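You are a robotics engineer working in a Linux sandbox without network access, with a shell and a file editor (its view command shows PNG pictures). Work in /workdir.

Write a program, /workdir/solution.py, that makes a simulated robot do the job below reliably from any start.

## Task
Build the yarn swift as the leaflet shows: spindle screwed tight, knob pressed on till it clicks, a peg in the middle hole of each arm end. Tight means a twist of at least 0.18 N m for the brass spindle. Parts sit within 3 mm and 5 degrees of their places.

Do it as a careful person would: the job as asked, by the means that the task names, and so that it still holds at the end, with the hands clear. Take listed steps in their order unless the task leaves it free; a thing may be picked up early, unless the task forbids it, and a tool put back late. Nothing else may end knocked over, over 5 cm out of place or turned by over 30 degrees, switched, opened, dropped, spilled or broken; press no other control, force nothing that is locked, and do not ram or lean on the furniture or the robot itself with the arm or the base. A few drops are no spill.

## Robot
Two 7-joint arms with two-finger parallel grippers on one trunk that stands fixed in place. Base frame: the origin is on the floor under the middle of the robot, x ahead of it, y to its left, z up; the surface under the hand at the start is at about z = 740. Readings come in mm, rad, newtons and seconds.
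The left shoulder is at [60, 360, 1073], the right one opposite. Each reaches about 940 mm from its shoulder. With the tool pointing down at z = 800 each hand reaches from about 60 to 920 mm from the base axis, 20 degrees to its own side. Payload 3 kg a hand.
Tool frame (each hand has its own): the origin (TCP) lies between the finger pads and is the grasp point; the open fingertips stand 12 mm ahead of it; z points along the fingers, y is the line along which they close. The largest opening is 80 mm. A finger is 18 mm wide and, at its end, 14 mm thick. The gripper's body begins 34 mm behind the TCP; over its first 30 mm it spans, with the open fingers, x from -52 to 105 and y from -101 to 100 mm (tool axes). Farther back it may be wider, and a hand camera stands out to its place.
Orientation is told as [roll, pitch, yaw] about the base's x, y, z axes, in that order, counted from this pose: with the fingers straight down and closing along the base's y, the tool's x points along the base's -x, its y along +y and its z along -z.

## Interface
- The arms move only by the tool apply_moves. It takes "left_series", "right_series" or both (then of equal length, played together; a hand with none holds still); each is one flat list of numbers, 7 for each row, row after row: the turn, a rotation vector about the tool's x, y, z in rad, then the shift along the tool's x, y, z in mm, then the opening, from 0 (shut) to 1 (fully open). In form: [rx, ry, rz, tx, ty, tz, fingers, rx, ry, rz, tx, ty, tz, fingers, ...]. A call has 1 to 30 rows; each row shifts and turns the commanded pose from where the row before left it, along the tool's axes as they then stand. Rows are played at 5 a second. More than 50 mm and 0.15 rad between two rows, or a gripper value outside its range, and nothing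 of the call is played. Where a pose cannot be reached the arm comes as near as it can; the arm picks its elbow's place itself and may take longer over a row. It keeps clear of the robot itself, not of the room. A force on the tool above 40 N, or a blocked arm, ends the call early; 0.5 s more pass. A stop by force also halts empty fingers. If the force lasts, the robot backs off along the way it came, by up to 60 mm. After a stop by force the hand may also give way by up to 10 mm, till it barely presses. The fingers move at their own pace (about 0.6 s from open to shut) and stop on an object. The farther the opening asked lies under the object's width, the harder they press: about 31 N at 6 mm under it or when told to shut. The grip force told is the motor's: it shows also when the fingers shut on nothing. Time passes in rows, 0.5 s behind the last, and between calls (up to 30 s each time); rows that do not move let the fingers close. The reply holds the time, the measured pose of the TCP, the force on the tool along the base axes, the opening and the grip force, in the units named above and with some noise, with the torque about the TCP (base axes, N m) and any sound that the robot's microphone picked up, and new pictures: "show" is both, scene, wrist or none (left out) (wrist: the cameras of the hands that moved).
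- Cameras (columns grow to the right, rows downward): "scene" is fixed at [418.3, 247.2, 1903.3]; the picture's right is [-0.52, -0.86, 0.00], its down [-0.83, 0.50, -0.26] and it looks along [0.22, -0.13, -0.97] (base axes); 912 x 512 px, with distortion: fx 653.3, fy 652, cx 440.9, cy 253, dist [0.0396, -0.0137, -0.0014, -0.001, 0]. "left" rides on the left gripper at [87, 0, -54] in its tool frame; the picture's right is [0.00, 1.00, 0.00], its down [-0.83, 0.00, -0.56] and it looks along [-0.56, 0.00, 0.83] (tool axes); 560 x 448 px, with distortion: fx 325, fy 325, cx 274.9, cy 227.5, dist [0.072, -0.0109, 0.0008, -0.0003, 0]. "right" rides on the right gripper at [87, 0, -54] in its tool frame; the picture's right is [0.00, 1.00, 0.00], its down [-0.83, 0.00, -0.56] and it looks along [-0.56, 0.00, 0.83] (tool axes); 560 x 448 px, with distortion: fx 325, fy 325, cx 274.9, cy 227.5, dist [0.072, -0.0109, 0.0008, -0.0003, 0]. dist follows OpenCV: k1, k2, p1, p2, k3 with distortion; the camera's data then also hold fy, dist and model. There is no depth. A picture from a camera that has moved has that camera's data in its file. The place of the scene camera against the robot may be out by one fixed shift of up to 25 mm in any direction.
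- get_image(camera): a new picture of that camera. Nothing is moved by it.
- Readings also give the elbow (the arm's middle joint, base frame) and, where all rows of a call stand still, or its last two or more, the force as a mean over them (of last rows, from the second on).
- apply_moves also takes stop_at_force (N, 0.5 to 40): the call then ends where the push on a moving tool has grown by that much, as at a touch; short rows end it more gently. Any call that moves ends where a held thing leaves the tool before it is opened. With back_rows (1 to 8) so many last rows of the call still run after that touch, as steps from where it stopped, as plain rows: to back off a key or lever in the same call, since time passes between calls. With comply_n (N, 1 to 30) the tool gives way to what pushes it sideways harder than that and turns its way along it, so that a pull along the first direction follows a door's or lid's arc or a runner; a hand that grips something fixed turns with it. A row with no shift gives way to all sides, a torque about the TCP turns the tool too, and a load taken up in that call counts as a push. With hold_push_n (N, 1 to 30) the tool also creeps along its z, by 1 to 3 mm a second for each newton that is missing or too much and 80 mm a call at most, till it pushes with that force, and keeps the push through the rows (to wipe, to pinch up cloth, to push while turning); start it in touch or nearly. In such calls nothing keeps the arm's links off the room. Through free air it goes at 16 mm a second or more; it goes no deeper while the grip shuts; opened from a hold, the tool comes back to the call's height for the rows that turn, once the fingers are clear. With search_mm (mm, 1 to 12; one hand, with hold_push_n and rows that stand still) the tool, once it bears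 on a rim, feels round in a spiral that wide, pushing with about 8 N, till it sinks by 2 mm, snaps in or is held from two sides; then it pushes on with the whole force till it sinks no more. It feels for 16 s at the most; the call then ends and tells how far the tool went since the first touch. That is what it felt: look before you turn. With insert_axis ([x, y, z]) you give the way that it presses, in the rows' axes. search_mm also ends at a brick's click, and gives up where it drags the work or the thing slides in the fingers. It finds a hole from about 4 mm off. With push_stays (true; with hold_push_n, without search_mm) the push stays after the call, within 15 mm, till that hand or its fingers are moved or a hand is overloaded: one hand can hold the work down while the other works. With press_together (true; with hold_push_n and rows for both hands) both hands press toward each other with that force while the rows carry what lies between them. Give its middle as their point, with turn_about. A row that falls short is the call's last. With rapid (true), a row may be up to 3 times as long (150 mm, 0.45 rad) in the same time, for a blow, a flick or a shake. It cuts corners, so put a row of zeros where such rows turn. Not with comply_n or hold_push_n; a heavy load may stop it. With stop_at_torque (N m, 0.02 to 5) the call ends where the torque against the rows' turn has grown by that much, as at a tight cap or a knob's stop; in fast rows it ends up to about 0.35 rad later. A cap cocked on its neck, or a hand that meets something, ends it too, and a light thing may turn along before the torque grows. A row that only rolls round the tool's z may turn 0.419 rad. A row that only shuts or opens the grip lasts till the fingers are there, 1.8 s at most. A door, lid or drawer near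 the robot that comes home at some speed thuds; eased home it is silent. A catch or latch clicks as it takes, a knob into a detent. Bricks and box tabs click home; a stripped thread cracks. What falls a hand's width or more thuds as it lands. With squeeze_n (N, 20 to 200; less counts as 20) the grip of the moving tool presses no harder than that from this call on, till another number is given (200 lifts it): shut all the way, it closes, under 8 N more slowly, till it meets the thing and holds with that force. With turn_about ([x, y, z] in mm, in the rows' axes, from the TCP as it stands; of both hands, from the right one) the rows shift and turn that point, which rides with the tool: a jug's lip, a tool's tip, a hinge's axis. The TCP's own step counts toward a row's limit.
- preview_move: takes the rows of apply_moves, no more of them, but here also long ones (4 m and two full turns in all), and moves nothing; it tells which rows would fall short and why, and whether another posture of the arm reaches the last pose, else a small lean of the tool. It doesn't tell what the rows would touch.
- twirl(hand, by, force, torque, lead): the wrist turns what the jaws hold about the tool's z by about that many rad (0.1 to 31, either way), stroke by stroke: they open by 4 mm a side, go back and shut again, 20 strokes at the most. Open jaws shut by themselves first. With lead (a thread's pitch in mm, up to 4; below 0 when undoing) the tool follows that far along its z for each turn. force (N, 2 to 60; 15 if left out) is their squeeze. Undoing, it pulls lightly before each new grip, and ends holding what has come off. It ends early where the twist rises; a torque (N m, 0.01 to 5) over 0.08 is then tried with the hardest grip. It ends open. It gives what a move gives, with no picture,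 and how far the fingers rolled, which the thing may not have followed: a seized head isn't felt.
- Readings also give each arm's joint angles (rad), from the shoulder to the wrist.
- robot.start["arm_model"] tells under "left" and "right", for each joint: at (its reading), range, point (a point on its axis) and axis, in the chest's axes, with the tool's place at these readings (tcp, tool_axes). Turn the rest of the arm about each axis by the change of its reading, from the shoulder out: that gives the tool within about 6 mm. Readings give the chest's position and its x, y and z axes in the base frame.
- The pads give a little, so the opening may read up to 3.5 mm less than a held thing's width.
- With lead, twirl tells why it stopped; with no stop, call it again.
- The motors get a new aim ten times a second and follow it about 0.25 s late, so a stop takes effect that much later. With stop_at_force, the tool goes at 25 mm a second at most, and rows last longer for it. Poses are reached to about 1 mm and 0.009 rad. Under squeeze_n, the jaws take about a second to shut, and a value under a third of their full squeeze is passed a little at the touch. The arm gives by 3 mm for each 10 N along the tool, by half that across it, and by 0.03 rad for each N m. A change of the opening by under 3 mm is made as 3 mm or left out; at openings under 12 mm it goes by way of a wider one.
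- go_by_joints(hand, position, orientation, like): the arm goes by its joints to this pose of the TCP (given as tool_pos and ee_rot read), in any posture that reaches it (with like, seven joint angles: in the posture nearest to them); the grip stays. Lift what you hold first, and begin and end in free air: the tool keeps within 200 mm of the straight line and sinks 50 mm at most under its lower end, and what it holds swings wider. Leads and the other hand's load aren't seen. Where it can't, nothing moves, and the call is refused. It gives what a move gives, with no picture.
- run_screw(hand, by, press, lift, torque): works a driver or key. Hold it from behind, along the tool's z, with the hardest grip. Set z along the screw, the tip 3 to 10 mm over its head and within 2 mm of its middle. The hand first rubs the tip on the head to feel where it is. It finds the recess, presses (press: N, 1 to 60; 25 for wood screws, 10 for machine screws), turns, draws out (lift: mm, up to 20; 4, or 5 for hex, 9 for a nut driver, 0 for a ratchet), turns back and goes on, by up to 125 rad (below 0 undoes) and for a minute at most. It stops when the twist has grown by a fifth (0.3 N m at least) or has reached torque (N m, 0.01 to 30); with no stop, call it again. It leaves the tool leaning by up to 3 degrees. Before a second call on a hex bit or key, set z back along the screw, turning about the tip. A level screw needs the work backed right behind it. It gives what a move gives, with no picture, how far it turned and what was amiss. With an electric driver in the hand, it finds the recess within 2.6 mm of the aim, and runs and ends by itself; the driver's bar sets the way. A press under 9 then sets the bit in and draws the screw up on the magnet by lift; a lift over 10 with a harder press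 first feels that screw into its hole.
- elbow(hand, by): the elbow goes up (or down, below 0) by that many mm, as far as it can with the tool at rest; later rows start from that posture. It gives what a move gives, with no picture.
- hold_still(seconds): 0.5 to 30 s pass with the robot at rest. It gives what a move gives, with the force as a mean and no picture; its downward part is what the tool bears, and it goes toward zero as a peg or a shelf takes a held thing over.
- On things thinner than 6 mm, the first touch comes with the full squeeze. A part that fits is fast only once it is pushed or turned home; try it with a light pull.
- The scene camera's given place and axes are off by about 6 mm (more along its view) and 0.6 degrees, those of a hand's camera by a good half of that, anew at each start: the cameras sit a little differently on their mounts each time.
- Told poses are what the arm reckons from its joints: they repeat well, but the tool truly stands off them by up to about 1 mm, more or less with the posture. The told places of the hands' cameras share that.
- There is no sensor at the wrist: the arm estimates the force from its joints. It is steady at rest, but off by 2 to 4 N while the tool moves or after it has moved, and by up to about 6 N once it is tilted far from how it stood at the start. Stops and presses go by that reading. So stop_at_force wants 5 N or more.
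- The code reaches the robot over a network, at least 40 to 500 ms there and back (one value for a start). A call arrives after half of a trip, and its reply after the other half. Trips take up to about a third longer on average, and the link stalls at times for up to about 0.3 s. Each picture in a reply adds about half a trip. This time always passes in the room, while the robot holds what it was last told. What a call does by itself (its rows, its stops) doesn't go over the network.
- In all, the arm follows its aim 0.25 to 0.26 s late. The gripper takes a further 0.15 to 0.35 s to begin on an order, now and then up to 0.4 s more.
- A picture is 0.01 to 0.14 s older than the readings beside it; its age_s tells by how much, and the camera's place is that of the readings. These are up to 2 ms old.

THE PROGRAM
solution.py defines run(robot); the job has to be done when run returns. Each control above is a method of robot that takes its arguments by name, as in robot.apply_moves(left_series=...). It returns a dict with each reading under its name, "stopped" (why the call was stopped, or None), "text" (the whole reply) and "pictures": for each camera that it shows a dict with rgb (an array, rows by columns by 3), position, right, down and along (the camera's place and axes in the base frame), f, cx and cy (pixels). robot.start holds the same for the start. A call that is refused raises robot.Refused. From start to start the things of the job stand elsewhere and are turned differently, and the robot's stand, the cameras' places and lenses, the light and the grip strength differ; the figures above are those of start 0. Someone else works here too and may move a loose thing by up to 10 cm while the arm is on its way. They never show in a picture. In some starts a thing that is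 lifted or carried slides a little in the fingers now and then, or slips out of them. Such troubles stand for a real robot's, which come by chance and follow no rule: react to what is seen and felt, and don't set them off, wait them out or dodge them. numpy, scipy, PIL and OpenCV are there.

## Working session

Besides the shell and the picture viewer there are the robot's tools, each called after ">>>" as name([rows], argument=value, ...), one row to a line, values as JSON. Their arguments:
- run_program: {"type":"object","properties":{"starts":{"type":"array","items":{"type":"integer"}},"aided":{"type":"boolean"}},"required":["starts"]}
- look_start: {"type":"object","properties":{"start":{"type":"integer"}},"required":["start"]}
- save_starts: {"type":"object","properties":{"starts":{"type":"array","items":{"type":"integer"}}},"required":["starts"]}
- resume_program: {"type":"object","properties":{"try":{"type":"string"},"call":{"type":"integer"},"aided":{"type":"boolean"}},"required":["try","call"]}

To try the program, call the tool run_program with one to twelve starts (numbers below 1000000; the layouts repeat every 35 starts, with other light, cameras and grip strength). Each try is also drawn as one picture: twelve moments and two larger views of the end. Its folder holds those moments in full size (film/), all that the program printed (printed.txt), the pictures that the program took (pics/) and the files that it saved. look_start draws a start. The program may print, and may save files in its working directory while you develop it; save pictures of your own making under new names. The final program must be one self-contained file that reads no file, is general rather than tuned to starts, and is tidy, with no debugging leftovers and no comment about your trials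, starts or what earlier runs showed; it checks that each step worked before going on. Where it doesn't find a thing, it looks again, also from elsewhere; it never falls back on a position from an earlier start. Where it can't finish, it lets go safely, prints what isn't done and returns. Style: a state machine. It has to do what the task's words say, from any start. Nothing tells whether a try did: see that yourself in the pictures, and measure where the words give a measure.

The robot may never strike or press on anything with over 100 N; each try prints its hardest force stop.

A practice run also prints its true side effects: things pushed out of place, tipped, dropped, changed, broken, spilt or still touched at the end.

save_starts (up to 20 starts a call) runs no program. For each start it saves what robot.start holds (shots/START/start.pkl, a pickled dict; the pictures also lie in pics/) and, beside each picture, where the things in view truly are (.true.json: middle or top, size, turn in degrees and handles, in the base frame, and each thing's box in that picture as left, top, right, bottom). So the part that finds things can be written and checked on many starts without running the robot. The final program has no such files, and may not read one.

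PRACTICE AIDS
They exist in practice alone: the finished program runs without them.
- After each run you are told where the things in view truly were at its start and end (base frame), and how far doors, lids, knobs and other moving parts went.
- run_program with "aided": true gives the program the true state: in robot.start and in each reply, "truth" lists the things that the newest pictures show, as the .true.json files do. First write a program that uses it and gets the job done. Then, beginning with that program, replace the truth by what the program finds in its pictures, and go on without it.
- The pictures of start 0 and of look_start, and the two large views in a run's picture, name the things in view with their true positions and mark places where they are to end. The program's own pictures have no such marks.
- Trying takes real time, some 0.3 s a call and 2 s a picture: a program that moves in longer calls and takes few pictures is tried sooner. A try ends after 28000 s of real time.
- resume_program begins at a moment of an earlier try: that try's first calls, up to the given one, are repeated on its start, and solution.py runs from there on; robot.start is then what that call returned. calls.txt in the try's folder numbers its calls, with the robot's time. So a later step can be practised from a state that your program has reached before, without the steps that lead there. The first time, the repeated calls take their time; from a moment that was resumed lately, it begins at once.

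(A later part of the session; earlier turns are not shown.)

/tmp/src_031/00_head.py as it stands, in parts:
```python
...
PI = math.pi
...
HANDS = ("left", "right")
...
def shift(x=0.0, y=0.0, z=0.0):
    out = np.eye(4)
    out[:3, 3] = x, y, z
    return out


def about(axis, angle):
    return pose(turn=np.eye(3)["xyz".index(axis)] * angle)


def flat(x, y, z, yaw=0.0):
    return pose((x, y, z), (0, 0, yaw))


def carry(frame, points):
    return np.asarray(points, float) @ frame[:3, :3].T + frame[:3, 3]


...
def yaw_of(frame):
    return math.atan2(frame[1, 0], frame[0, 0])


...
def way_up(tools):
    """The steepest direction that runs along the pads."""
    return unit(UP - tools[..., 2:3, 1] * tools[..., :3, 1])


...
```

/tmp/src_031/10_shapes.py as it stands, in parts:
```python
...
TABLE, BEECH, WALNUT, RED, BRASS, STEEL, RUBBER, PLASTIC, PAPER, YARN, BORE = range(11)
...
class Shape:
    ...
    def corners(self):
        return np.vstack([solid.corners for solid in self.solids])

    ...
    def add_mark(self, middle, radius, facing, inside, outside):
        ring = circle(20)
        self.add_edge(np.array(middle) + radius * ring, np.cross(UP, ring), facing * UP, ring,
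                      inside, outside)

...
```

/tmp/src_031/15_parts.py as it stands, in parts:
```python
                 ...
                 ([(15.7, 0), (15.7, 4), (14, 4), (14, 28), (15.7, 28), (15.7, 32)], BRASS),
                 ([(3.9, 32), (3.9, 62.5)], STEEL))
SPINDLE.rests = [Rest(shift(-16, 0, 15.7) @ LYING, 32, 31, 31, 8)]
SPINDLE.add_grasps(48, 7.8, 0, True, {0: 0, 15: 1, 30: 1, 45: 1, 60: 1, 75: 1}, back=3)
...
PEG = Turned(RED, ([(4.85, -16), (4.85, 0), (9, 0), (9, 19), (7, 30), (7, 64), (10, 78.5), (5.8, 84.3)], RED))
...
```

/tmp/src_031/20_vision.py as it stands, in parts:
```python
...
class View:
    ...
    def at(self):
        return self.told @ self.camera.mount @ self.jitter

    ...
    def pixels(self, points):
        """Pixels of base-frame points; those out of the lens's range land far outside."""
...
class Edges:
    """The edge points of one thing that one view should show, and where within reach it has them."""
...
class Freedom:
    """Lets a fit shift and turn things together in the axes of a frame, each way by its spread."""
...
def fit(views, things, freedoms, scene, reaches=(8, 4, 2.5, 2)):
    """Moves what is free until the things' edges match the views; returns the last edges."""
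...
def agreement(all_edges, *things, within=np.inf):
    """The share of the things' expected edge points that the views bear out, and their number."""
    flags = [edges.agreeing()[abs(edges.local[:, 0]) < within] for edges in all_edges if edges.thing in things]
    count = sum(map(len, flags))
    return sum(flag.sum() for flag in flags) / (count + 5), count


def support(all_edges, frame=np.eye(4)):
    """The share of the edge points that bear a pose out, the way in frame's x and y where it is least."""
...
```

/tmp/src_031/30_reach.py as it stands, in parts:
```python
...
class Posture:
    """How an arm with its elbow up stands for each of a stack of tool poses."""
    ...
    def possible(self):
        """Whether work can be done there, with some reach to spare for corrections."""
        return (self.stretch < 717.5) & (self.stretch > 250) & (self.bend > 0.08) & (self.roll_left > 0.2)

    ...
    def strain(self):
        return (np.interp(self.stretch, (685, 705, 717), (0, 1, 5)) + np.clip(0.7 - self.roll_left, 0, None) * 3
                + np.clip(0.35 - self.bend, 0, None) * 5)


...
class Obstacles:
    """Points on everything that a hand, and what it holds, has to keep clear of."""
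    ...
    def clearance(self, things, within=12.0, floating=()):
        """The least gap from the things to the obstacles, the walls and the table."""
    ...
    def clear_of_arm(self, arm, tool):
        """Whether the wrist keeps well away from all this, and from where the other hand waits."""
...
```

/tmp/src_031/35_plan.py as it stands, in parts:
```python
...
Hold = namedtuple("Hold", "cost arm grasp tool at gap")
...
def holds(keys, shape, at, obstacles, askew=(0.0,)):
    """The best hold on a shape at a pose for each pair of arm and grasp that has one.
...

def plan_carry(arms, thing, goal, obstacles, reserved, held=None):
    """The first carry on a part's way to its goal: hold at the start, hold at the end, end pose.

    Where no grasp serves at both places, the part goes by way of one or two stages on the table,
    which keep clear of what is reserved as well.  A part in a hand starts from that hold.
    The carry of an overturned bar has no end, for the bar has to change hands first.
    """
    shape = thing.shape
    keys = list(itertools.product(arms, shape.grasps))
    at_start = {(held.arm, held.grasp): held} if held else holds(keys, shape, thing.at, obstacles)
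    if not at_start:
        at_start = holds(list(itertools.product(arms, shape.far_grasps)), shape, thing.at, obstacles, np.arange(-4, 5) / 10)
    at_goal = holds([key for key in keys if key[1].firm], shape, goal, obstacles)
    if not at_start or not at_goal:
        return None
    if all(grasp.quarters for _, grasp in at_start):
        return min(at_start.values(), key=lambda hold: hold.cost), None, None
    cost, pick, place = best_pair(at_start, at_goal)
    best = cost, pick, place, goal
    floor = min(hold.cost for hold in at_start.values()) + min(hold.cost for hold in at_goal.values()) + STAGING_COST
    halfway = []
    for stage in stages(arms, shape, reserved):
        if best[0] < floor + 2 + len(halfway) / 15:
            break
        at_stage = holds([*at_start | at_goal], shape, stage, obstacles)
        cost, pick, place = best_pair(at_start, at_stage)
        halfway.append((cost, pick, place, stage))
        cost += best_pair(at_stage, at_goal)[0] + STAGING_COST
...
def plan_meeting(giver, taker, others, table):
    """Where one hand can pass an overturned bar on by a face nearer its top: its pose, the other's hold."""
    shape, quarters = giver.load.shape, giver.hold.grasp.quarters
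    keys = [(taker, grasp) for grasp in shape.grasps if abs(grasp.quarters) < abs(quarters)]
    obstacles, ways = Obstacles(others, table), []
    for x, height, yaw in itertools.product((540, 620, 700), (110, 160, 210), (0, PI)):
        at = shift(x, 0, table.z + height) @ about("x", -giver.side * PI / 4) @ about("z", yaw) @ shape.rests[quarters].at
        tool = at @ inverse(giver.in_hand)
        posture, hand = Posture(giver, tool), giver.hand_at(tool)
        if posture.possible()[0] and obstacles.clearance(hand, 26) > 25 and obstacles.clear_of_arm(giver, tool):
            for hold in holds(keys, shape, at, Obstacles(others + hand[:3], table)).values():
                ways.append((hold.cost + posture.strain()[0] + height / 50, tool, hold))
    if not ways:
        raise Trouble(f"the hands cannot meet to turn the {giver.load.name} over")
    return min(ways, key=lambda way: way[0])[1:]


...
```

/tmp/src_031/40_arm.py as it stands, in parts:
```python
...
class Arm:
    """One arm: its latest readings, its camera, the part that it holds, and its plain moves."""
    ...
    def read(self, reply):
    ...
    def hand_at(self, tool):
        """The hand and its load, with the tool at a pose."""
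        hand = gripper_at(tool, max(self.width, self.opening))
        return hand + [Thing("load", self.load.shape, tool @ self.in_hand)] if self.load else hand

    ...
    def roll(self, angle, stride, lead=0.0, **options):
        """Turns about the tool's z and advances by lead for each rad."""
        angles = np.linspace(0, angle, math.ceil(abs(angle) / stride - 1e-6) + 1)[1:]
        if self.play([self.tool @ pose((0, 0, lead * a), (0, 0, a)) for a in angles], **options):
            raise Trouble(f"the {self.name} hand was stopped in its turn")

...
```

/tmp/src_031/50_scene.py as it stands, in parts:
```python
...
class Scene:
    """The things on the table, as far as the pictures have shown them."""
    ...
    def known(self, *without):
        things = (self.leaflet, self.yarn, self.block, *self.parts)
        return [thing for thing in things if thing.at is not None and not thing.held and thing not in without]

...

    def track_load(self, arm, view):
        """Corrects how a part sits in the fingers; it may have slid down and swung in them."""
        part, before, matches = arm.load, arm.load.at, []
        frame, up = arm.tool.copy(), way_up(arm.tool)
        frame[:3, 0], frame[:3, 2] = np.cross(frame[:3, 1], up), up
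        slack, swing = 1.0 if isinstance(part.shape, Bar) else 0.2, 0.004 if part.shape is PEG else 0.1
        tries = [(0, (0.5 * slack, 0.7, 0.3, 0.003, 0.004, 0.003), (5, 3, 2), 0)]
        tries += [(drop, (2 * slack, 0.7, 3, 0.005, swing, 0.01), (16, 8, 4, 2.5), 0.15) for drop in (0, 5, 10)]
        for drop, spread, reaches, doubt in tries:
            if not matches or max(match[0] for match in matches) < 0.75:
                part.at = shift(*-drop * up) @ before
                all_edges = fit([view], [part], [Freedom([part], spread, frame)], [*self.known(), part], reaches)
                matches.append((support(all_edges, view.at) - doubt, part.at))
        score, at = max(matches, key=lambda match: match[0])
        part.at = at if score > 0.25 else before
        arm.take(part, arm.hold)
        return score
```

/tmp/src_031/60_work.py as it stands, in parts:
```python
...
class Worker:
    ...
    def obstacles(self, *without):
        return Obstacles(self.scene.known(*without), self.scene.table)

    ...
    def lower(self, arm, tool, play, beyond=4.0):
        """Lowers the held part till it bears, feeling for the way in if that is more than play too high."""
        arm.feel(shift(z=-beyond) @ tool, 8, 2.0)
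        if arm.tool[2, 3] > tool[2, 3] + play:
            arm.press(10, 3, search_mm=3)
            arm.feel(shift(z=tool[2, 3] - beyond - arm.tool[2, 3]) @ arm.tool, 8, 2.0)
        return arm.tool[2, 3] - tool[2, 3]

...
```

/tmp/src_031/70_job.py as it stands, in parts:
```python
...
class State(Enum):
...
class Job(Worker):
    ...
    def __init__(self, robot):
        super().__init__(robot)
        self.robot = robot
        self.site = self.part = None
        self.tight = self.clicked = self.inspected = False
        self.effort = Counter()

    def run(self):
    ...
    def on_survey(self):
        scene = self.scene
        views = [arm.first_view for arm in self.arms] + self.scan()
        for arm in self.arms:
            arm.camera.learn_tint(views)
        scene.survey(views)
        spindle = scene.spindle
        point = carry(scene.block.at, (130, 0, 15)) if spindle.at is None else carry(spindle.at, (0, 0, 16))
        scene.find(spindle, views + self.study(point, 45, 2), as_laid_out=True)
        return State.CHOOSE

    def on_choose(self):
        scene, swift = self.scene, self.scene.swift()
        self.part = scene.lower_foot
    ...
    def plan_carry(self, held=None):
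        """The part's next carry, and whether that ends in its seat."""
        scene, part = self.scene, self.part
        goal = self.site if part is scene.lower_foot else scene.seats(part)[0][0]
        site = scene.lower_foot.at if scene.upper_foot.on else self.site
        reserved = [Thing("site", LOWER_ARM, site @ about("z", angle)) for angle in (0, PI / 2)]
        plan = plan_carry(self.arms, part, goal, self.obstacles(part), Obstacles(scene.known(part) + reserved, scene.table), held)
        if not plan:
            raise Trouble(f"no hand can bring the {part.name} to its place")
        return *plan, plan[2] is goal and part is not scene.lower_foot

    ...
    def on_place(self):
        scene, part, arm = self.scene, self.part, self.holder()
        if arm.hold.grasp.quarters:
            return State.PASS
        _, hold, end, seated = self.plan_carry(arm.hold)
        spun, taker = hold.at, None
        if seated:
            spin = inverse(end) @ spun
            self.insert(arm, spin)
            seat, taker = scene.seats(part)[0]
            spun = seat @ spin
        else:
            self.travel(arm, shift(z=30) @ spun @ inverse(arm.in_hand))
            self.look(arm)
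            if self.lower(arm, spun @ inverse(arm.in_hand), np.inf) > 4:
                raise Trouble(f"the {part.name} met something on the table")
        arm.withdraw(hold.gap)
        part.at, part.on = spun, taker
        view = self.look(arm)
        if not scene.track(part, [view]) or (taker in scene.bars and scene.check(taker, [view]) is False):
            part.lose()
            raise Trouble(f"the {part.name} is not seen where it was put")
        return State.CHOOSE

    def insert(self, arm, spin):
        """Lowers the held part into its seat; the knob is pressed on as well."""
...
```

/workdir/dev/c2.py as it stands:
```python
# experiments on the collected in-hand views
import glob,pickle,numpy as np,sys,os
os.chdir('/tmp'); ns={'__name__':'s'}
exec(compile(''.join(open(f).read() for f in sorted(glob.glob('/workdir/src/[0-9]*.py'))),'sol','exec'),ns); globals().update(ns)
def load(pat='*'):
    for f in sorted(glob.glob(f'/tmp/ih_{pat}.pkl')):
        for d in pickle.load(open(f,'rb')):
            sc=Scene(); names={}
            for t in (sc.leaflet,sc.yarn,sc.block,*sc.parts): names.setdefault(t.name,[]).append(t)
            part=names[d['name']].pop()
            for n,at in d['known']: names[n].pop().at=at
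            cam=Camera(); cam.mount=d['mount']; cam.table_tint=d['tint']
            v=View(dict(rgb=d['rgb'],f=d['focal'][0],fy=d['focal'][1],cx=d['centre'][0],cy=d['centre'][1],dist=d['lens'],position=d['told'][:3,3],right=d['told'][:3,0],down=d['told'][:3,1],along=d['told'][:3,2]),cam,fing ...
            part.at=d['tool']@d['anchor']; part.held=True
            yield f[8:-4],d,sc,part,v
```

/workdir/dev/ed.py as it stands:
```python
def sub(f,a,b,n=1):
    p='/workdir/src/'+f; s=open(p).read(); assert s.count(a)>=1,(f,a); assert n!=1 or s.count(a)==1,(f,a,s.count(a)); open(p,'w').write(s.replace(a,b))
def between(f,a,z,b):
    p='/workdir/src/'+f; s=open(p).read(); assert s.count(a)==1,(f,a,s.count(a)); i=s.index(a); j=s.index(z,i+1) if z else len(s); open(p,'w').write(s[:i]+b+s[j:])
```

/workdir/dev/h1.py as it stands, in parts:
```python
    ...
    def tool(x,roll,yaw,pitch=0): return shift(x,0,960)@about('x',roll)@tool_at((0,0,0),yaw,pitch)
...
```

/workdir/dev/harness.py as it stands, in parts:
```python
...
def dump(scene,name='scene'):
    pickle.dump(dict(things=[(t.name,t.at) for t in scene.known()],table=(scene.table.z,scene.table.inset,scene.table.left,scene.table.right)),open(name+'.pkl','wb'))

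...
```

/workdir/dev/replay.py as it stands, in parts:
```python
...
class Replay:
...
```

```bash
cd /workdir/dev && cat /tmp/c1.log | grep -v EVENTS | grep '^03\|diver'; cat > c3.py <<'E'
from c2 import *
class A:
    def take(s,*a): pass
for run,d,sc,part,v in load():
    if len(sys.argv)>1 and d['name'] not in sys.argv[1:]: continue
    arm=A(); arm.load=part; arm.tool=d['tool']; arm.hold=None; before=part.at.copy()
    frame, up = arm.tool.copy(), way_up(arm.tool)
    frame[:3, 0], frame[:3, 2] = np.cross(frame[:3, 1], up), up
    slack, swing = 1.0 if isinstance(part.shape, Bar) else 0.2, 0.004 if part.shape is PEG else 0.1
    tries = [(0, (0.5 * slack, 0.7, 0.3, 0.003, 0.004, 0.003), (5, 3, 2), 0)]
    tries += [(drop, (2 * slack, 0.7, 3, 0.005, swing, 0.01), (16, 8, 4, 2.5), 0.15) for drop in (0, 5, 10)]
    out=[]
    for drop, spread, reaches, doubt in tries:
        part.at = shift(*-drop * up) @ before
        E = fit([v], [part], [Freedom([part], spread, frame)], [*sc.known(), part], reaches)
        if not out: n0=part.at; loc=Edges(v,part,[part]).local
        px=np.linalg.norm(v.pixels(carry(part.at,loc))-v.pixels(carry(n0,loc)),axis=1)
        tip=(0,0,part.shape.corners[:,2].min()); dt=frame[:3,:3].T@(carry(part.at,tip)-carry(before,tip))
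        out.append((support(E,v.at),px.mean() if len(px) else 0,dt,agreement(E,part)))
    w=max(out[1:],key=lambda o:o[0]); n=out[0]
    print(run[2:3]+run[9:],d['n'],d['name'][:7],'l%.0f'%np.degrees(math.acos(-arm.tool[2,2]-1e-9)),'N %.2f %.2f/%d'%(n[0],*n[3]),n[2].round(1),'W %.2f %.2f px%.1f'%(w[0],w[3][0],w[1]),w[2].round(1))
E
OMP_NUM_THREADS=1 python3 c3.py spindle knob | tr -s ' '
```

```text
031_start17 15
031_start18 14
diverged at 102
030_start12 10
diverged at 79
030_start63 6
030_start46 32
diverged at 77
030_start14 6
031_start19 9
031_start24 19
012 72 spindle l45 N 0.93 0.94/108 [0. 0.2 0.4] W 0.93 0.95 px0.5 [-0. 0.2 0.8]
012 75 spindle l15 N 0.91 0.93/100 [-0.1 1. -0.3] W 0.94 0.94 px0.8 [-0.6 1.1 0.3]
012 88 spindle l15 N 0.68 0.79/29 [0. 0.4 0.2] W 0.53 0.56 px2.6 [-0.3 0.7 -3.9]
012 91 spindle l75 N 0.19 0.57/18 [-0. -0.2 -0. ] W 0.61 0.64 px6.4 [-1.3 -0.1 -3.8]
012 94 spindle l75 N 0.60 0.74/18 [ 0. -0.3 -0. ] W 0.64 0.67 px5.5 [-2.2 -0.1 -4.4]
014 59 spindle l0 N 0.72 0.76/81 [ 0. -0. 0.5] W 0.75 0.78 px2.2 [0.1 0.1 1.4]
014 61 spindle l0 N 0.65 0.71/81 [ 0. -0.1 0.3] W 0.72 0.73 px1.9 [ 0.1 -0.1 1.1]
014 75 spindle l15 N 0.63 0.67/28 [0. 1.7 0.1] W 0.65 0.70 px0.3 [0. 1.8 0.5]
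046 79 spindle l20 N 0.25 0.52/119 [-0. -0.4 -0.1] W 0.68 0.73 px7.9 [-2. -0.4 -2.9]
046 95 spindle l15 N 0.65 0.68/91 [0. 0.3 0.1] W 0.75 0.76 px1.6 [ 0.5 -0.2 0.1]
046 97 spindle l15 N 0.56 0.64/80 [0. 0.9 0.3] W 0.62 0.79 px1.1 [0.7 0.9 1.2]
046 110 spindle l15 N 0.59 0.72/31 [0. 0.7 0.2] W 0.64 0.75 px2.5 [-0.2 0.5 -2.7]
046 113 spindle l75 N 0.69 0.74/30 [ 0. 0.1 -0.1] W 0.72 0.76 px1.3 [-0. 0.3 -1.6]
046 116 spindle l75 N 0.65 0.72/31 [ 0. 0. -0.1] W 0.80 0.82 px2.4 [ 1.2 -0.4 -2.1]
046 237 knob l0 N 0.29 0.46/47 [0. 0.3 0.3] W 0.76 0.76 px2.1 [-3.7 0.4 1. ]
046 239 knob l0 N 0.40 0.48/47 [0. 0.3 0.1] W 0.54 0.62 px3.5 [-3.4 1. 1.3]
046 242 knob l0 N 0.43 0.56/43 [0. 0.9 0.4] W 0.31 0.53 px1.0 [-0.3 1.1 0.7]
063 76 spindle l20 N 0.15 0.18/111 [-0. 0.2 -0. ] W 0.51 0.71 px13.5 [ 2.9 0.3 -23.7]
117 95 spindle l0 N 0.81 0.81/81 [ 0.1 -0.3 0.6] W 0.84 0.85 px0.8 [-0.1 -0.5 0.2]
117 97 spindle l0 N 0.63 0.74/81 [ 0. -0.1 0.4] W 0.61 0.78 px0.4 [-0.2 -0.1 0.2]
117 110 spindle l15 N 0.68 0.76/20 [ 0. -0.1 0.3] W 0.38 0.62 px0.7 [-0. 0.4 -0. ]
117 113 spindle l75 N 0.38 0.59/24 [ 0. -0.1 -0. ] W 0.72 0.76 px5.7 [ 0.4 -0.2 -4.9]
117 116 spindle l74 N 0.48 0.61/26 [ 0. -0.2 0. ] W 0.76 0.79 px6.3 [ 2.1 -0.3 -4.7]
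117 126 spindle l29 N 0.37 0.64/34 [-0. -0.5 -0.1] W 0.69 0.78 px5.3 [ 2.3 -0.5 3. ]
117 128 spindle l29 N 0.48 0.70/32 [-0. 0.2 -0.1] W 0.65 0.73 px2.6 [-0.8 -0.1 -1.8]
117 130 spindle l76 N 0.29 0.29/33 [-0. 0.2 -0. ] W 0.75 0.74 px8.5 [ 4.6 -0.5 -3.9]
117 133 spindle l82 N 0.33 0.38/29 [ 0. 0. -0.] W 0.77 0.81 px8.7 [ 5.6 -0.5 -3.5]
118 76 spindle l15 N 0.41 0.68/35 [-0. 0.2 -0.1] W 0.49 0.66 px3.9 [-0.3 -0.2 -3.3]
118 93 spindle l14 N 0.70 0.74/92 [0.1 0.3 0.4] W 0.73 0.75 px0.4 [0.1 0.6 0.4]
118 95 spindle l30 N 0.69 0.72/85 [ 0. -0. -0.1] W 0.68 0.71 px1.2 [0.1 0.3 0.4]
118 108 spindle l15 N 0.57 0.65/38 [-0. -0.4 -0. ] W 0.45 0.49 px5.3 [-0.9 -1. -5.7]
118 111 spindle l75 N 0.46 0.60/37 [-0. 0.4 0. ] W 0.68 0.71 px4.0 [-2.9 0.3 -4.3]
118 114 spindle l72 N 0.45 0.63/33 [-0.1 0.8 0. ] W 0.70 0.71 px3.2 [-3.2 0.8 -0.6]
118 124 spindle l29 N 0.33 0.55/39 [0. 0.2 0.1] W 0.60 0.71 px5.7 [ 0.9 -0. 3.5]
118 126 spindle l29 N 0.51 0.66/33 [ 0. -0.6 -0. ] W 0.64 0.73 px3.0 [ 2.5 -0.7 2. ]
118 129 spindle l81 N 0.68 0.76/36 [ 0. 0. -0.] W 0.64 0.76 px5.2 [ 3.8 0.1 -2.5]
118 132 spindle l78 N 0.61 0.73/36 [ 0. 0.5 -0.1] W 0.74 0.78 px2.0 [ 0.6 0.5 -1.8]
119 77 spindle l30 N 0.30 0.32/100 [-0.1 0.6 -0.2] W 0.88 0.93 px5.9 [-2.6 0.4 0.4]
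119 95 spindle l15 N 0.71 0.80/36 [0. 0.1 0.2] W 0.67 0.71 px0.3 [-0. -0.2 0.2]
119 98 spindle l75 N 0.52 0.72/38 [ 0. 0.8 -0. ] W 0.71 0.74 px5.5 [ 1.6 0.7 -4.6]
119 101 spindle l75 N 0.32 0.43/25 [-0. 0.5 -0. ] W 0.80 0.81 px5.1 [ 1.2 1.3 -3. ]
124 77 spindle l15 N 0.58 0.67/28 [-0. 0.1 -0.1] W 0.56 0.59 px2.0 [-0.2 -0.4 -2.4]
124 95 spindle l0 N 0.66 0.75/76 [0.1 0.5 0.7] W 0.66 0.78 px1.2 [-0. 0.6 0.5]
124 97 spindle l0 N 0.09 0.54/69 [0. 0.8 0.3] W 0.61 0.74 px5.4 [0.4 1.1 1.7]
124 110 spindle l15 N 0.45 0.50/29 [ 0. 0. -0.] W 0.44 0.66 px4.8 [-0.1 1.1 -0.7]
124 112 spindle l75 N 0.32 0.62/32 [ 0. 1. -0.] W 0.70 0.72 px5.9 [-0.9 1. -3.9]
124 115 spindle l74 N 0.30 0.64/31 [ 0. 1. -0.] W 0.75 0.76 px3.7 [ 0.8 1. -2.5]
124 247 knob l0 N 0.44 0.53/50 [ 0. -0.2 0.6] W 0.76 0.79 px1.6 [-2.6 -0.3 1.2]
```

```bash
cd /workdir/dev && python3 - <<'E'
from ed import *
sub('15_parts.py',"([(3.9, 32), (3.9, 62.5)], STEEL))\n","([(3.9, 32), (3.9, 61.7), (3.0, 62.5)], STEEL))\nSPINDLE.add_mark((0, 0, 62.5), 3.0, 1, STEEL, STEEL)\n")
E
OMP_NUM_THREADS=1 python3 c3.py spindle | tr -s ' ' | grep -v '/[0-9][0-9][0-9] \|/[6-9][0-9] ' & OMP_NUM_THREADS=1 python3 c3.py peg 'lower arm' 'upper arm' 'upper foot' 'lower foot' | tr -s ' ' | awk '$6<0.6' > /tmp/o.txt; wait; cat /tmp/o.txt
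```

```text
012 88 spindle l15 N 0.79 0.84/40 [-0. 0.4 0.1] W 0.43 0.43 px27.5 [-0.4 0.4 -9.4]
012 91 spindle l75 N 0.27 0.55/37 [-0. -0.1 -0. ] W 0.45 0.51 px9.3 [-2.4 0.1 -4.6]
012 94 spindle l75 N 0.41 0.61/36 [ 0. -0.4 -0.1] W 0.46 0.50 px8.1 [-3.8 0.3 -6.7]
014 75 spindle l15 N 0.46 0.50/39 [0. 0.7 0.2] W 0.47 0.56 px5.6 [-0.1 1.8 -1.5]
046 110 spindle l15 N 0.66 0.72/41 [-0. 0.8 -0. ] W 0.64 0.67 px4.8 [-0.3 0.4 -3.3]
046 113 spindle l75 N 0.63 0.68/42 [ 0. 0.1 -0.1] W 0.59 0.62 px6.3 [-2.8 0. -5.8]
046 116 spindle l75 N 0.68 0.71/44 [ 0. 0. -0.1] W 0.54 0.60 px5.6 [-2.6 -0.1 -3.4]
117 110 spindle l15 N 0.78 0.77/34 [ 0. -0.2 0.2] W 0.48 0.52 px5.4 [-0.2 -0.3 -1.3]
117 113 spindle l75 N 0.31 0.56/38 [-0. -0.1 -0. ] W 0.58 0.62 px9.1 [-2.5 -0.3 -4.7]
117 116 spindle l74 N 0.30 0.53/38 [ 0.1 -0.4 -0. ] W 0.62 0.61 px7.8 [-1.9 -0.6 -4. ]
117 126 spindle l29 N 0.62 0.65/41 [-0.1 -0.5 -0.3] W 0.64 0.65 px6.5 [ 1.2 -0.3 3.8]
117 128 spindle l29 N 0.12 0.50/45 [-0. 0.2 -0.1] W 0.50 0.53 px2.5 [-2.2 0.2 -2. ]
117 130 spindle l76 N 0.55 0.66/51 [-0. -0.5 -0.1] W 0.71 0.72 px1.0 [ 0.2 -0.3 -1.7]
117 133 spindle l82 N 0.64 0.71/50 [ 0. -0.5 -0.1] W 0.66 0.69 px5.1 [-2.2 -0.3 -1.5]
118 76 spindle l15 N 0.40 0.56/50 [0. 0.1 0.1] W 0.63 0.63 px7.1 [-0.5 -0.7 -3.5]
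118 108 spindle l15 N 0.63 0.66/48 [ 0. -0.4 0.1] W 0.32 0.36 px20.0 [ 0.2 -0.5 -4.1]
118 111 spindle l75 N 0.43 0.61/49 [-0. 0.4 -0.1] W 0.67 0.72 px6.0 [-3.6 0.3 -3. ]
118 114 spindle l72 N 0.79 0.80/44 [-0. 0.8 0. ] W 0.65 0.68 px4.8 [-3.6 0.7 -1.9]
118 124 spindle l29 N 0.52 0.65/52 [0. 0.2 0.2] W 0.69 0.71 px5.5 [ 0.4 -0.1 3.5]
118 126 spindle l29 N 0.46 0.67/46 [ 0. -0.6 -0.1] W 0.51 0.58 px4.9 [ 1. -0.5 3.3]
118 129 spindle l81 N 0.79 0.80/50 [0. 0.1 0.1] W 0.63 0.67 px3.6 [-0.5 0.1 -1.8]
118 132 spindle l78 N 0.75 0.75/48 [ 0. 0.6 -0. ] W 0.61 0.60 px3.7 [-0.3 0.5 -3. ]
119 95 spindle l15 N 0.77 0.76/46 [-0. 0.1 0.1] W 0.51 0.53 px15.8 [0.4 0.4 0.9]
119 98 spindle l75 N 0.36 0.50/49 [0. 0.8 0. ] W 0.58 0.58 px6.4 [-1.1 0.5 -4.9]
119 101 spindle l75 N 0.36 0.41/54 [ 0. 0.9 -0. ] W 0.57 0.59 px5.8 [-1.1 0.7 -5.3]
124 77 spindle l15 N 0.64 0.67/38 [-0. 0.2 -0.2] W 0.52 0.53 px5.8 [-0.4 0.7 -4. ]
124 110 spindle l15 N 0.51 0.52/39 [ 0. -0. 0.3] W 0.60 0.60 px7.5 [-0.3 0.9 -2.5]
124 112 spindle l75 N 0.33 0.44/34 [-0. 0.6 0. ] W 0.42 0.52 px10.0 [-2.9 1.2 -4.8]
124 115 spindle l74 N 0.32 0.62/40 [-0. 0.9 -0. ] W 0.42 0.44 px9.5 [-3.5 -0.1 -8.8]
046 299 peg l0 N 0.26 0.55/83 [ 0. 1. -0.1] W 0.83 0.92 px11.4 [ 0.5 0.9 -5.7]
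046 301 peg l1 N 0.15 0.54/85 [ 0. 0.9 -0.1] W 0.83 0.92 px9.1 [ 0.4 0.8 -4.5]
046 304 peg l0 N 0.37 0.62/84 [ 0. 1.1 -0.1] W 0.82 0.92 px9.1 [ 0.6 1. -4.8]
046 322 peg l0 N 0.59 0.79/82 [0.1 1. 0.1] W 0.75 0.88 px1.4 [0.2 1. 0.6]
```

```bash
cd /workdir/dev && python3 - <<'E'
from ed import *
between('50_scene.py','    def track_load(self, arm, view):',None,'''    def track_load(self, arm, view):
        """Corrects how a part sits in the fingers; a slide or swing in them has to show clearly."""
        part, before = arm.load, arm.load.at
        frame, up = arm.tool.copy(), way_up(arm.tool)
        frame[:3, 0], frame[:3, 2] = np.cross(frame[:3, 1], up), up
        slack, swing = 1.0 if isinstance(part.shape, Bar) else 0.2, 0.004 if part.shape is PEG else 0.1

        def match(drop, spread, reaches):
            part.at = shift(*-drop * up) @ before
            all_edges = fit([view], [part], [Freedom([part], spread, frame)], [*self.known(), part], reaches)
            return agreement(all_edges, part)[0], part.at

        share, at = match(0, (0.5 * slack, 0.7, 0.3, 0.003, 0.004, 0.003), (5, 3, 2))
        if share < 0.75:
            outline = Edges(view, part, [part]).local
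            better, slid = max((match(drop, (2 * slack, 0.7, 3, 0.005, swing, 0.01), (16, 8, 4, 2.5)) for drop in (0, 5, 10)),
                               key=lambda found: found[0])
            moves = np.linalg.norm(view.pixels(carry(slid, outline)) - view.pixels(carry(at, outline)), axis=1)
            if better > max(share + 0.2, 0.6) and moves.sum() > 4 * len(moves):
                share, at = better, slid
        part.at = at if share > 0.3 else before
        arm.take(part, arm.hold)
        return share
''')
sub('35_plan.py','def plan_carry(arms, thing, goal, obstacles, reserved, held=None):','def plan_carry(arms, thing, goal, obstacles, reserved, held=None, regrip=False):')
sub('35_plan.py','''    Where no grasp serves at both places, the part goes by way of one or two stages on the table,
    which keep clear of what is reserved as well.  A part in a hand starts from that hold.
''','''    For a regrip, or where no grasp serves at both places, the part goes by way of stages on the
    table, which keep clear of what is reserved as well.  A part in a hand starts from that hold.
''')
sub('35_plan.py','    best = cost, pick, place, goal\n','    best = cost + 100 * regrip, pick, place, goal\n')
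sub('70_job.py','''        plan = plan_carry(self.arms, part, goal, self.obstacles(part), Obstacles(scene.known(part) + reserved, scene.table), held)
''','''        reserved = Obstacles(scene.known(part) + reserved, scene.table)
        regrip = bool(held) and self.misses > (part is not scene.spindle)
        plan = plan_carry(self.arms, part, goal, self.obstacles(part), reserved, held, regrip)
''')
sub('70_job.py','        self.effort = Counter()\n','        self.effort, self.misses = Counter(), 0\n')
sub('70_job.py','''            return State.CHOOSE
        if self.part is self.scene.spindle:
''','''            return State.CHOOSE
        self.misses = 0
        if self.part is self.scene.spindle:
''')
sub('70_job.py','''            spin = inverse(end) @ spun
            self.insert(arm, spin)
''','''            spin = inverse(end) @ spun
            self.misses += 1
            self.insert(arm, spin)
''')
sub('70_job.py','''            if self.lower(arm, spun @ inverse(arm.in_hand), np.inf) > 4:''','''            if self.lower(arm, spun @ inverse(arm.in_hand), np.inf) > 14:''')
E
cat > c4.py <<'E'
from c2 import *
class A:
    def take(s,*a): pass
for run,d,sc,part,v in load():
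    arm=A(); arm.load=part; arm.tool=d['tool']; arm.hold=None; before=part.at.copy()
    s=sc.track_load(arm,v); tip=(0,0,part.shape.corners[:,2].min()); dt=carry(part.at,tip)-carry(before,tip)
    if np.linalg.norm(dt)>1.5 or s<0.5: print(run,d['n'],d['name'],round(s,2),dt.round(1))
E
OMP_NUM_THREADS=1 python3 c4.py
cat > r4.py <<'E'
import sys,replay as R,pickle,numpy as np,os,glob
run='031_start19'; d='/workdir/runs/'+run; w='/tmp/rp_'+run; os.makedirs(w,exist_ok=True); os.chdir(w)
src=''.join(open(f).read() for f in sorted(glob.glob('/tmp/src_031/[0-9]*.py')))+open('/workdir/dev/harness.py').read()+open('/workdir/dev/drop.py').read()
ns={'__name__':'sol'}; exec(compile(src,'sol','exec'),ns); ns['overlay']=lambda *a:None
def pm(giver,taker,others,table):
    pickle.dump(dict(giver=giver.name,in_hand=giver.in_hand,q=giver.hold.grasp.quarters,things=[(t.name,t.at) for t in others],table=(table.z,table.inset,table.left,table.right),start={k:v for k,v in giver.robot.start.items()}),open('/tmp/meet.pkl','wb')); raise R.End()
ns['plan_meeting']=pm
try: ns['run'](R.Replay(d,999))
except R.End: pass
E
OMP_NUM_THREADS=1 timeout 400 python3 r4.py; ls -la /tmp/meet.pkl; cat p1.py
```

```text
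030_start46 57 upper foot 0.9 [-0.5  1.6 -0.1]
030_start46 59 upper foot 0.83 [ 0.3  1.5 -0.1]
030_start46 62 upper foot 0.9 [ 0.6  1.5 -0.4]
030_start46 237 knob 0.46 [0.  0.3 0.3]
030_start46 239 knob 0.48 [-0.1  0.2  0.1]
030_start46 261 peg 0.84 [0.5 1.5 0. ]
030_start46 263 peg 0.84 [0.5 1.4 0. ]
030_start46 299 peg 0.92 [ 0.7  0.7 -5.7]
030_start46 301 peg 0.92 [-0.3  0.9 -4.5]
030_start46 304 peg 0.92 [-0.3  1.2 -4.8]
030_start63 41 lower foot 0.92 [ 0.2  1.6 -0.1]
030_start63 76 spindle 0.78 [ -3.8   1.8 -24.9]
031_start17 42 lower foot 0.9 [-1.3  1.2  0.4]
031_start19 77 spindle 0.94 [-1.8  2.   0.8]
031_start19 101 spindle 0.41 [-0.8  0.5 -0. ]
031_start24 40 lower foot 0.9 [ 0.7  1.5 -0.2]
031_start24 60 upper foot 0.8 [1.1 1.  0.2]
031_start24 112 spindle 0.44 [-0.4  0.4  0. ]
EVENTS [('lower arm', 'path'), ('spindle', 'path'), ('peg', 'path')]
place: dropped spindle
screw: the feet have moved
place: dropped lower arm
-rw-r--r-- 1 agent agent 3633560 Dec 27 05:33 /tmp/meet.pkl
from plot import *
class A:
    def __init__(s,n,y,r): s.name=n; s.shoulder=np.array([60,y,1073.]); s.roll_range=np.array(r); s.side=np.sign(y)
arms=[A('L',360,(-2.077,3.648)),A('R',-360,(-3.648,2.077))]
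def desc(h):
    g=h.grasp.tool; return '%s(%.0f,%.0f|w%.0f l%.0f g%.0f c%.0f s%.0f)'%(h.arm.name,g[0,3],g[2,3],h.grasp.width,np.degrees(math.acos(-h.tool[2,2]-1e-9)),h.gap,h.cost,Posture(h.arm,h.tool).stretch[0])
def sim(n):
    t0=time.time()
    T,table=layout(n,False); d={t.name:t for t in T}; table.z=740.
    for t in T:
        if t.name!='peg' and t.name!='spindle': t.at[2,3]=740
    if 'yarn' in d and d['yarn'].at[0,3]<900: T.remove(d['yarn'])
    sp=d['spindle']
    if tilt_of(sp.at)>1: sp.at[2,3]=755.7
    if n==0: sp.at=flat(844,-78,740,np.radians(-95))@SPINDLE.rests[0].at
    if n in(23,): sp.at=sp.at@END_FOR_END@about('z',0)
    site=choose_site(arms,d['lower foot'],[t for t in T if t is not d['lower foot']],table,None)
    ghosts=[Thing('g',LOWER_ARM,site),Thing('g',LOWER_ARM,site@about('z',PI/2))]
    im=plot(T,table,0.26,(380,1050,-720,680),ghosts)
    goals=[(d['lower foot'],site),(d['upper foot'],site@about('z',PI/2)),(sp,site@shift(z=25)),(d['lower arm'],site@shift(z=52)),(d['upper arm'],site@flat(0,0,52,PI/2)),(d['knob'],site@shift(z=70))]
    goals+=[(p,site@about('z',k*PI/2)@shift(110,0,70)) for k,p in enumerate([t for t in T if t.name=='peg'])]
    log=[]
    for t,g in goals:
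        if apart(t.at,g)[0]<1: continue
        for leg in range(4):
            O=[o for o in T if o is not t]
            p=plan_carry(arms,t,g,Obstacles(O,table),Obstacles(O+ghosts,table))
            if p is None: log.append('**FAIL %s %d**'%(t.name,len(holds(list(itertools.product(arms,t.shape.far_grasps)),t.shape,t.at,Obstacles(O,table),np.arange(-4,5)/10)))); break
            if p[2] is not g or max(p[0].cost,p[1].cost)>8: log.append(t.name[0]+t.name[6:7]+':'+desc(p[0])+('>' if p[2] is g else '~'))
            t.at=p[2]
            if p[2] is g: break
        t.at=g
    print(n,'%.0fs'%(time.time()-t0),*log,flush=True)
    cv2.putText(im,str(n),(3,18),0,0.6,(255,255,255),2); cv2.imwrite(f'/tmp/site{n:02d}.png',im)
if __name__=='__main__':
    for n in sys.argv[1:]: sim(int(n))
```

```bash
cd /workdir/dev && cat > m1.py <<'E'
from c2 import *
M=pickle.load(open('/tmp/meet.pkl','rb'))
class Rb: start=M['start']
arms={n:Arm(Rb,n) for n in HANDS}; giver=arms[M['giver']]; taker=[a for a in arms.values() if a is not giver][0]
sc=Scene(); names={}
for t in (sc.leaflet,sc.yarn,sc.block,*sc.parts): names.setdefault(t.name,[]).append(t)
for n,at in M['things']: names[n].pop().at=at; print(n,at[:3,3].round(),round(np.degrees(yaw_of(at))))
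table=sc.table; table.z,table.inset,table.left,table.right=M['table']
part=sc.lower_arm; giver.load=part; giver.in_hand=M['in_hand']; giver.width=17.8; giver.opening=0
shape=part.shape; quarters=M['q']; print('q',quarters,giver.name,inverse(giver.in_hand).round(1))
others=sc.known(); obstacles=Obstacles(others,table)
keys = [(taker, grasp) for grasp in shape.grasps if abs(grasp.quarters) < abs(quarters)]
for x, height, yaw in itertools.product((540, 620, 700), (110, 160, 210), (0, PI)):
    at = shift(x, 0, table.z + height) @ about("x", -giver.side * PI / 4) @ about("z", yaw) @ shape.rests[quarters].at
    tool = at @ inverse(giver.in_hand)
    P, hand = Posture(giver, tool), giver.hand_at(tool)
    print(x,height,round(yaw),'poss',P.possible()[0],P.stretch.round(),P.bend.round(2),P.roll.round(2),'cl',round(obstacles.clearance(hand, 26)),obstacles.clear_of_arm(giver, tool),len(holds(keys, shape, at, Obstacles(others + hand[:3], table))), at[:3,2].round(1))
E
python3 m1.py
```

```text
leaflet [884. -71. 739.] 11
yarn [1005. -498.  739.] -90
block [ 603. -290.  739.] -31
lower foot [623.  13. 739.] -132
upper foot [622.  13. 739.] -42
spindle [622.  13. 760.] 33
upper arm [662. 412. 739.] 168
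knob [ 880. -337.  739.] 13
peg [ 556. -222.  763.] -31
peg [ 550. -300.  763.] -31
peg [ 617. -257.  764.] -31
peg [ 611. -336.  763.] -31
q -1 left [[-1.  -0.   0.  29.9]
 [ 0.  -0.   1.   1.1]
 [-0.   1.   0.   8.1]
 [ 0.   0.   0.   1. ]]
540 110 0 poss True [504.] [0.12] [0.66] cl 18 True 0 [ 0.   0.7 -0.7]
540 110 3 poss False [458.] [0.03] [3.92] cl 18 True 39 [-0.  -0.7  0.7]
540 160 0 poss True [496.] [0.18] [0.55] cl 26 True 0 [ 0.   0.7 -0.7]
540 160 3 poss False [448.] [0.1] [3.78] cl 26 True 47 [-0.  -0.7  0.7]
540 210 0 poss True [492.] [0.25] [0.43] cl 26 True 0 [ 0.   0.7 -0.7]
540 210 3 poss False [443.] [0.17] [3.64] cl 26 True 59 [-0.  -0.7  0.7]
620 110 0 poss True [568.] [0.24] [0.52] cl 15 True 0 [ 0.   0.7 -0.7]
620 110 3 poss False [520.] [0.15] [3.78] cl 18 True 44 [-0.  -0.7  0.7]
620 160 0 poss True [561.] [0.29] [0.43] cl 26 True 0 [ 0.   0.7 -0.7]
620 160 3 poss False [512.] [0.2] [3.68] cl 26 True 50 [-0.  -0.7  0.7]
620 210 0 poss True [559.] [0.34] [0.34] cl 26 True 0 [ 0.   0.7 -0.7]
620 210 3 poss False [508.] [0.27] [3.57] cl 26 True 52 [-0.  -0.7  0.7]
700 110 0 poss True [634.] [0.37] [0.36] cl 18 True 0 [ 0.   0.7 -0.7]
700 110 3 poss False [585.] [0.27] [3.64] cl 18 True 28 [-0.  -0.7  0.7]
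700 160 0 poss True [629.] [0.41] [0.3] cl 26 True 0 [ 0.   0.7 -0.7]
700 160 3 poss False [579.] [0.31] [3.56] cl 26 True 32 [-0.  -0.7  0.7]
700 210 0 poss True [628.] [0.45] [0.23] cl 26 True 0 [ 0.   0.7 -0.7]
700 210 3 poss False [576.] [0.37] [3.47] cl 26 True 34 [-0.  -0.7  0.7]
```

```bash
cd /workdir/dev && python3 - <<'E'
from ed import *
sub('35_plan.py','''    for x, height, yaw in itertools.product((540, 620, 700), (110, 160, 210), (0, PI)):
        at = shift(x, 0, table.z + height) @ about("x", -giver.side * PI / 4) @ about("z", yaw) @ shape.rests[quarters].at
''','''    for x, height, swivel, yaw in itertools.product((560, 630, 700), (120, 170, 220), (0, 0.3, -0.3), (0, PI)):
        at = flat(x, 0, table.z + height, swivel) @ about("x", -giver.side * PI / 4) @ about("z", yaw) @ shape.rests[quarters].at
''')
sub('35_plan.py','ways.append((hold.cost + posture.strain()[0] + height / 50, tool, hold))','ways.append((hold.cost + posture.strain()[0] + height / 50 + 5 * abs(swivel), tool, hold))')
E
sed -n '1,9p' m1.py | sed 's/; print(n,.*//' > m2.py; cat >> m2.py <<'E'
import time
others=sc.known()
for gname in HANDS:
  giver=arms[gname]; taker=[a for a in arms.values() if a is not giver][0]
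  for part in (sc.lower_arm,):
    for q in (1,-1,2):
      for g in [g for g in part.shape.grasps if g.quarters==q and g.cost<0.6]:
        giver.load=part; giver.in_hand=inverse(g.tool); giver.width=g.width; giver.opening=0; giver.hold=Hold(0,giver,g,None,None,10); t=time.time()
        try:
            tool,h=plan_meeting(giver,taker,others,table); print(gname,q,g.tool[0,3].round(),(tool@giver.in_hand)[:3,3].round(),'roll',Posture(giver,tool).roll.round(1),Posture(taker,h.tool).roll.round(1),'q',h.grasp.quarters,'c%.1f'%h.cost,'dist',np.linalg.norm(tool[:3,3]-h.tool[:3,3]).round(),'%.1fs'%(time.time()-t))
        except Trouble as e: print(gname,q,g.tool[0,3].round(),'FAIL')
E
python3 m2.py
```

```text
left 1 -30.0 [700.  18. 864.] roll [0.5] [-0.3] q 0 c10.0 dist 77.0 2.2s
left 1 30.0 [700.  18. 864.] roll [0.4] [-0.5] q 0 c11.7 dist 77.0 3.3s
left -1 -30.0 [700.  18. 914.] roll [3.4] [-0.4] q 0 c10.8 dist 77.0 0.8s
left -1 30.0 [695.  17. 914.] roll [3.4] [-0.3] q 0 c12.5 dist 77.0 0.5s
left 2 -30.0 [700.  13. 872.] roll [0.5] [-0.3] q 1 c9.7 dist 77.0 3.1s
left 2 30.0 [700.  13. 872.] roll [0.4] [-0.5] q 1 c10.8 dist 77.0 3.3s
right 1 -30.0 [700. -18. 914.] roll [-3.4] [0.4] q 0 c10.8 dist 77.0 0.9s
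right 1 30.0 [695. -17. 914.] roll [-3.4] [0.3] q 0 c10.7 dist 77.0 0.6s
right -1 -30.0 [700. -18. 864.] roll [-0.5] [0.3] q 0 c10.0 dist 77.0 2.9s
right -1 30.0 [700. -18. 864.] roll [-0.4] [0.5] q 0 c13.5 dist 77.0 2.7s
right 2 -30.0 [700. -13. 872.] roll [-0.5] [0.3] q -1 c9.7 dist 77.0 2.5s
right 2 30.0 [700. -13. 872.] roll [-0.4] [0.5] q -1 c11.0 dist 77.0 2.1s
```

```bash
cd /workdir && ./mk harness && python3 -m pyflakes solution.py 2>/dev/null | head
```

```text
(no output)
```

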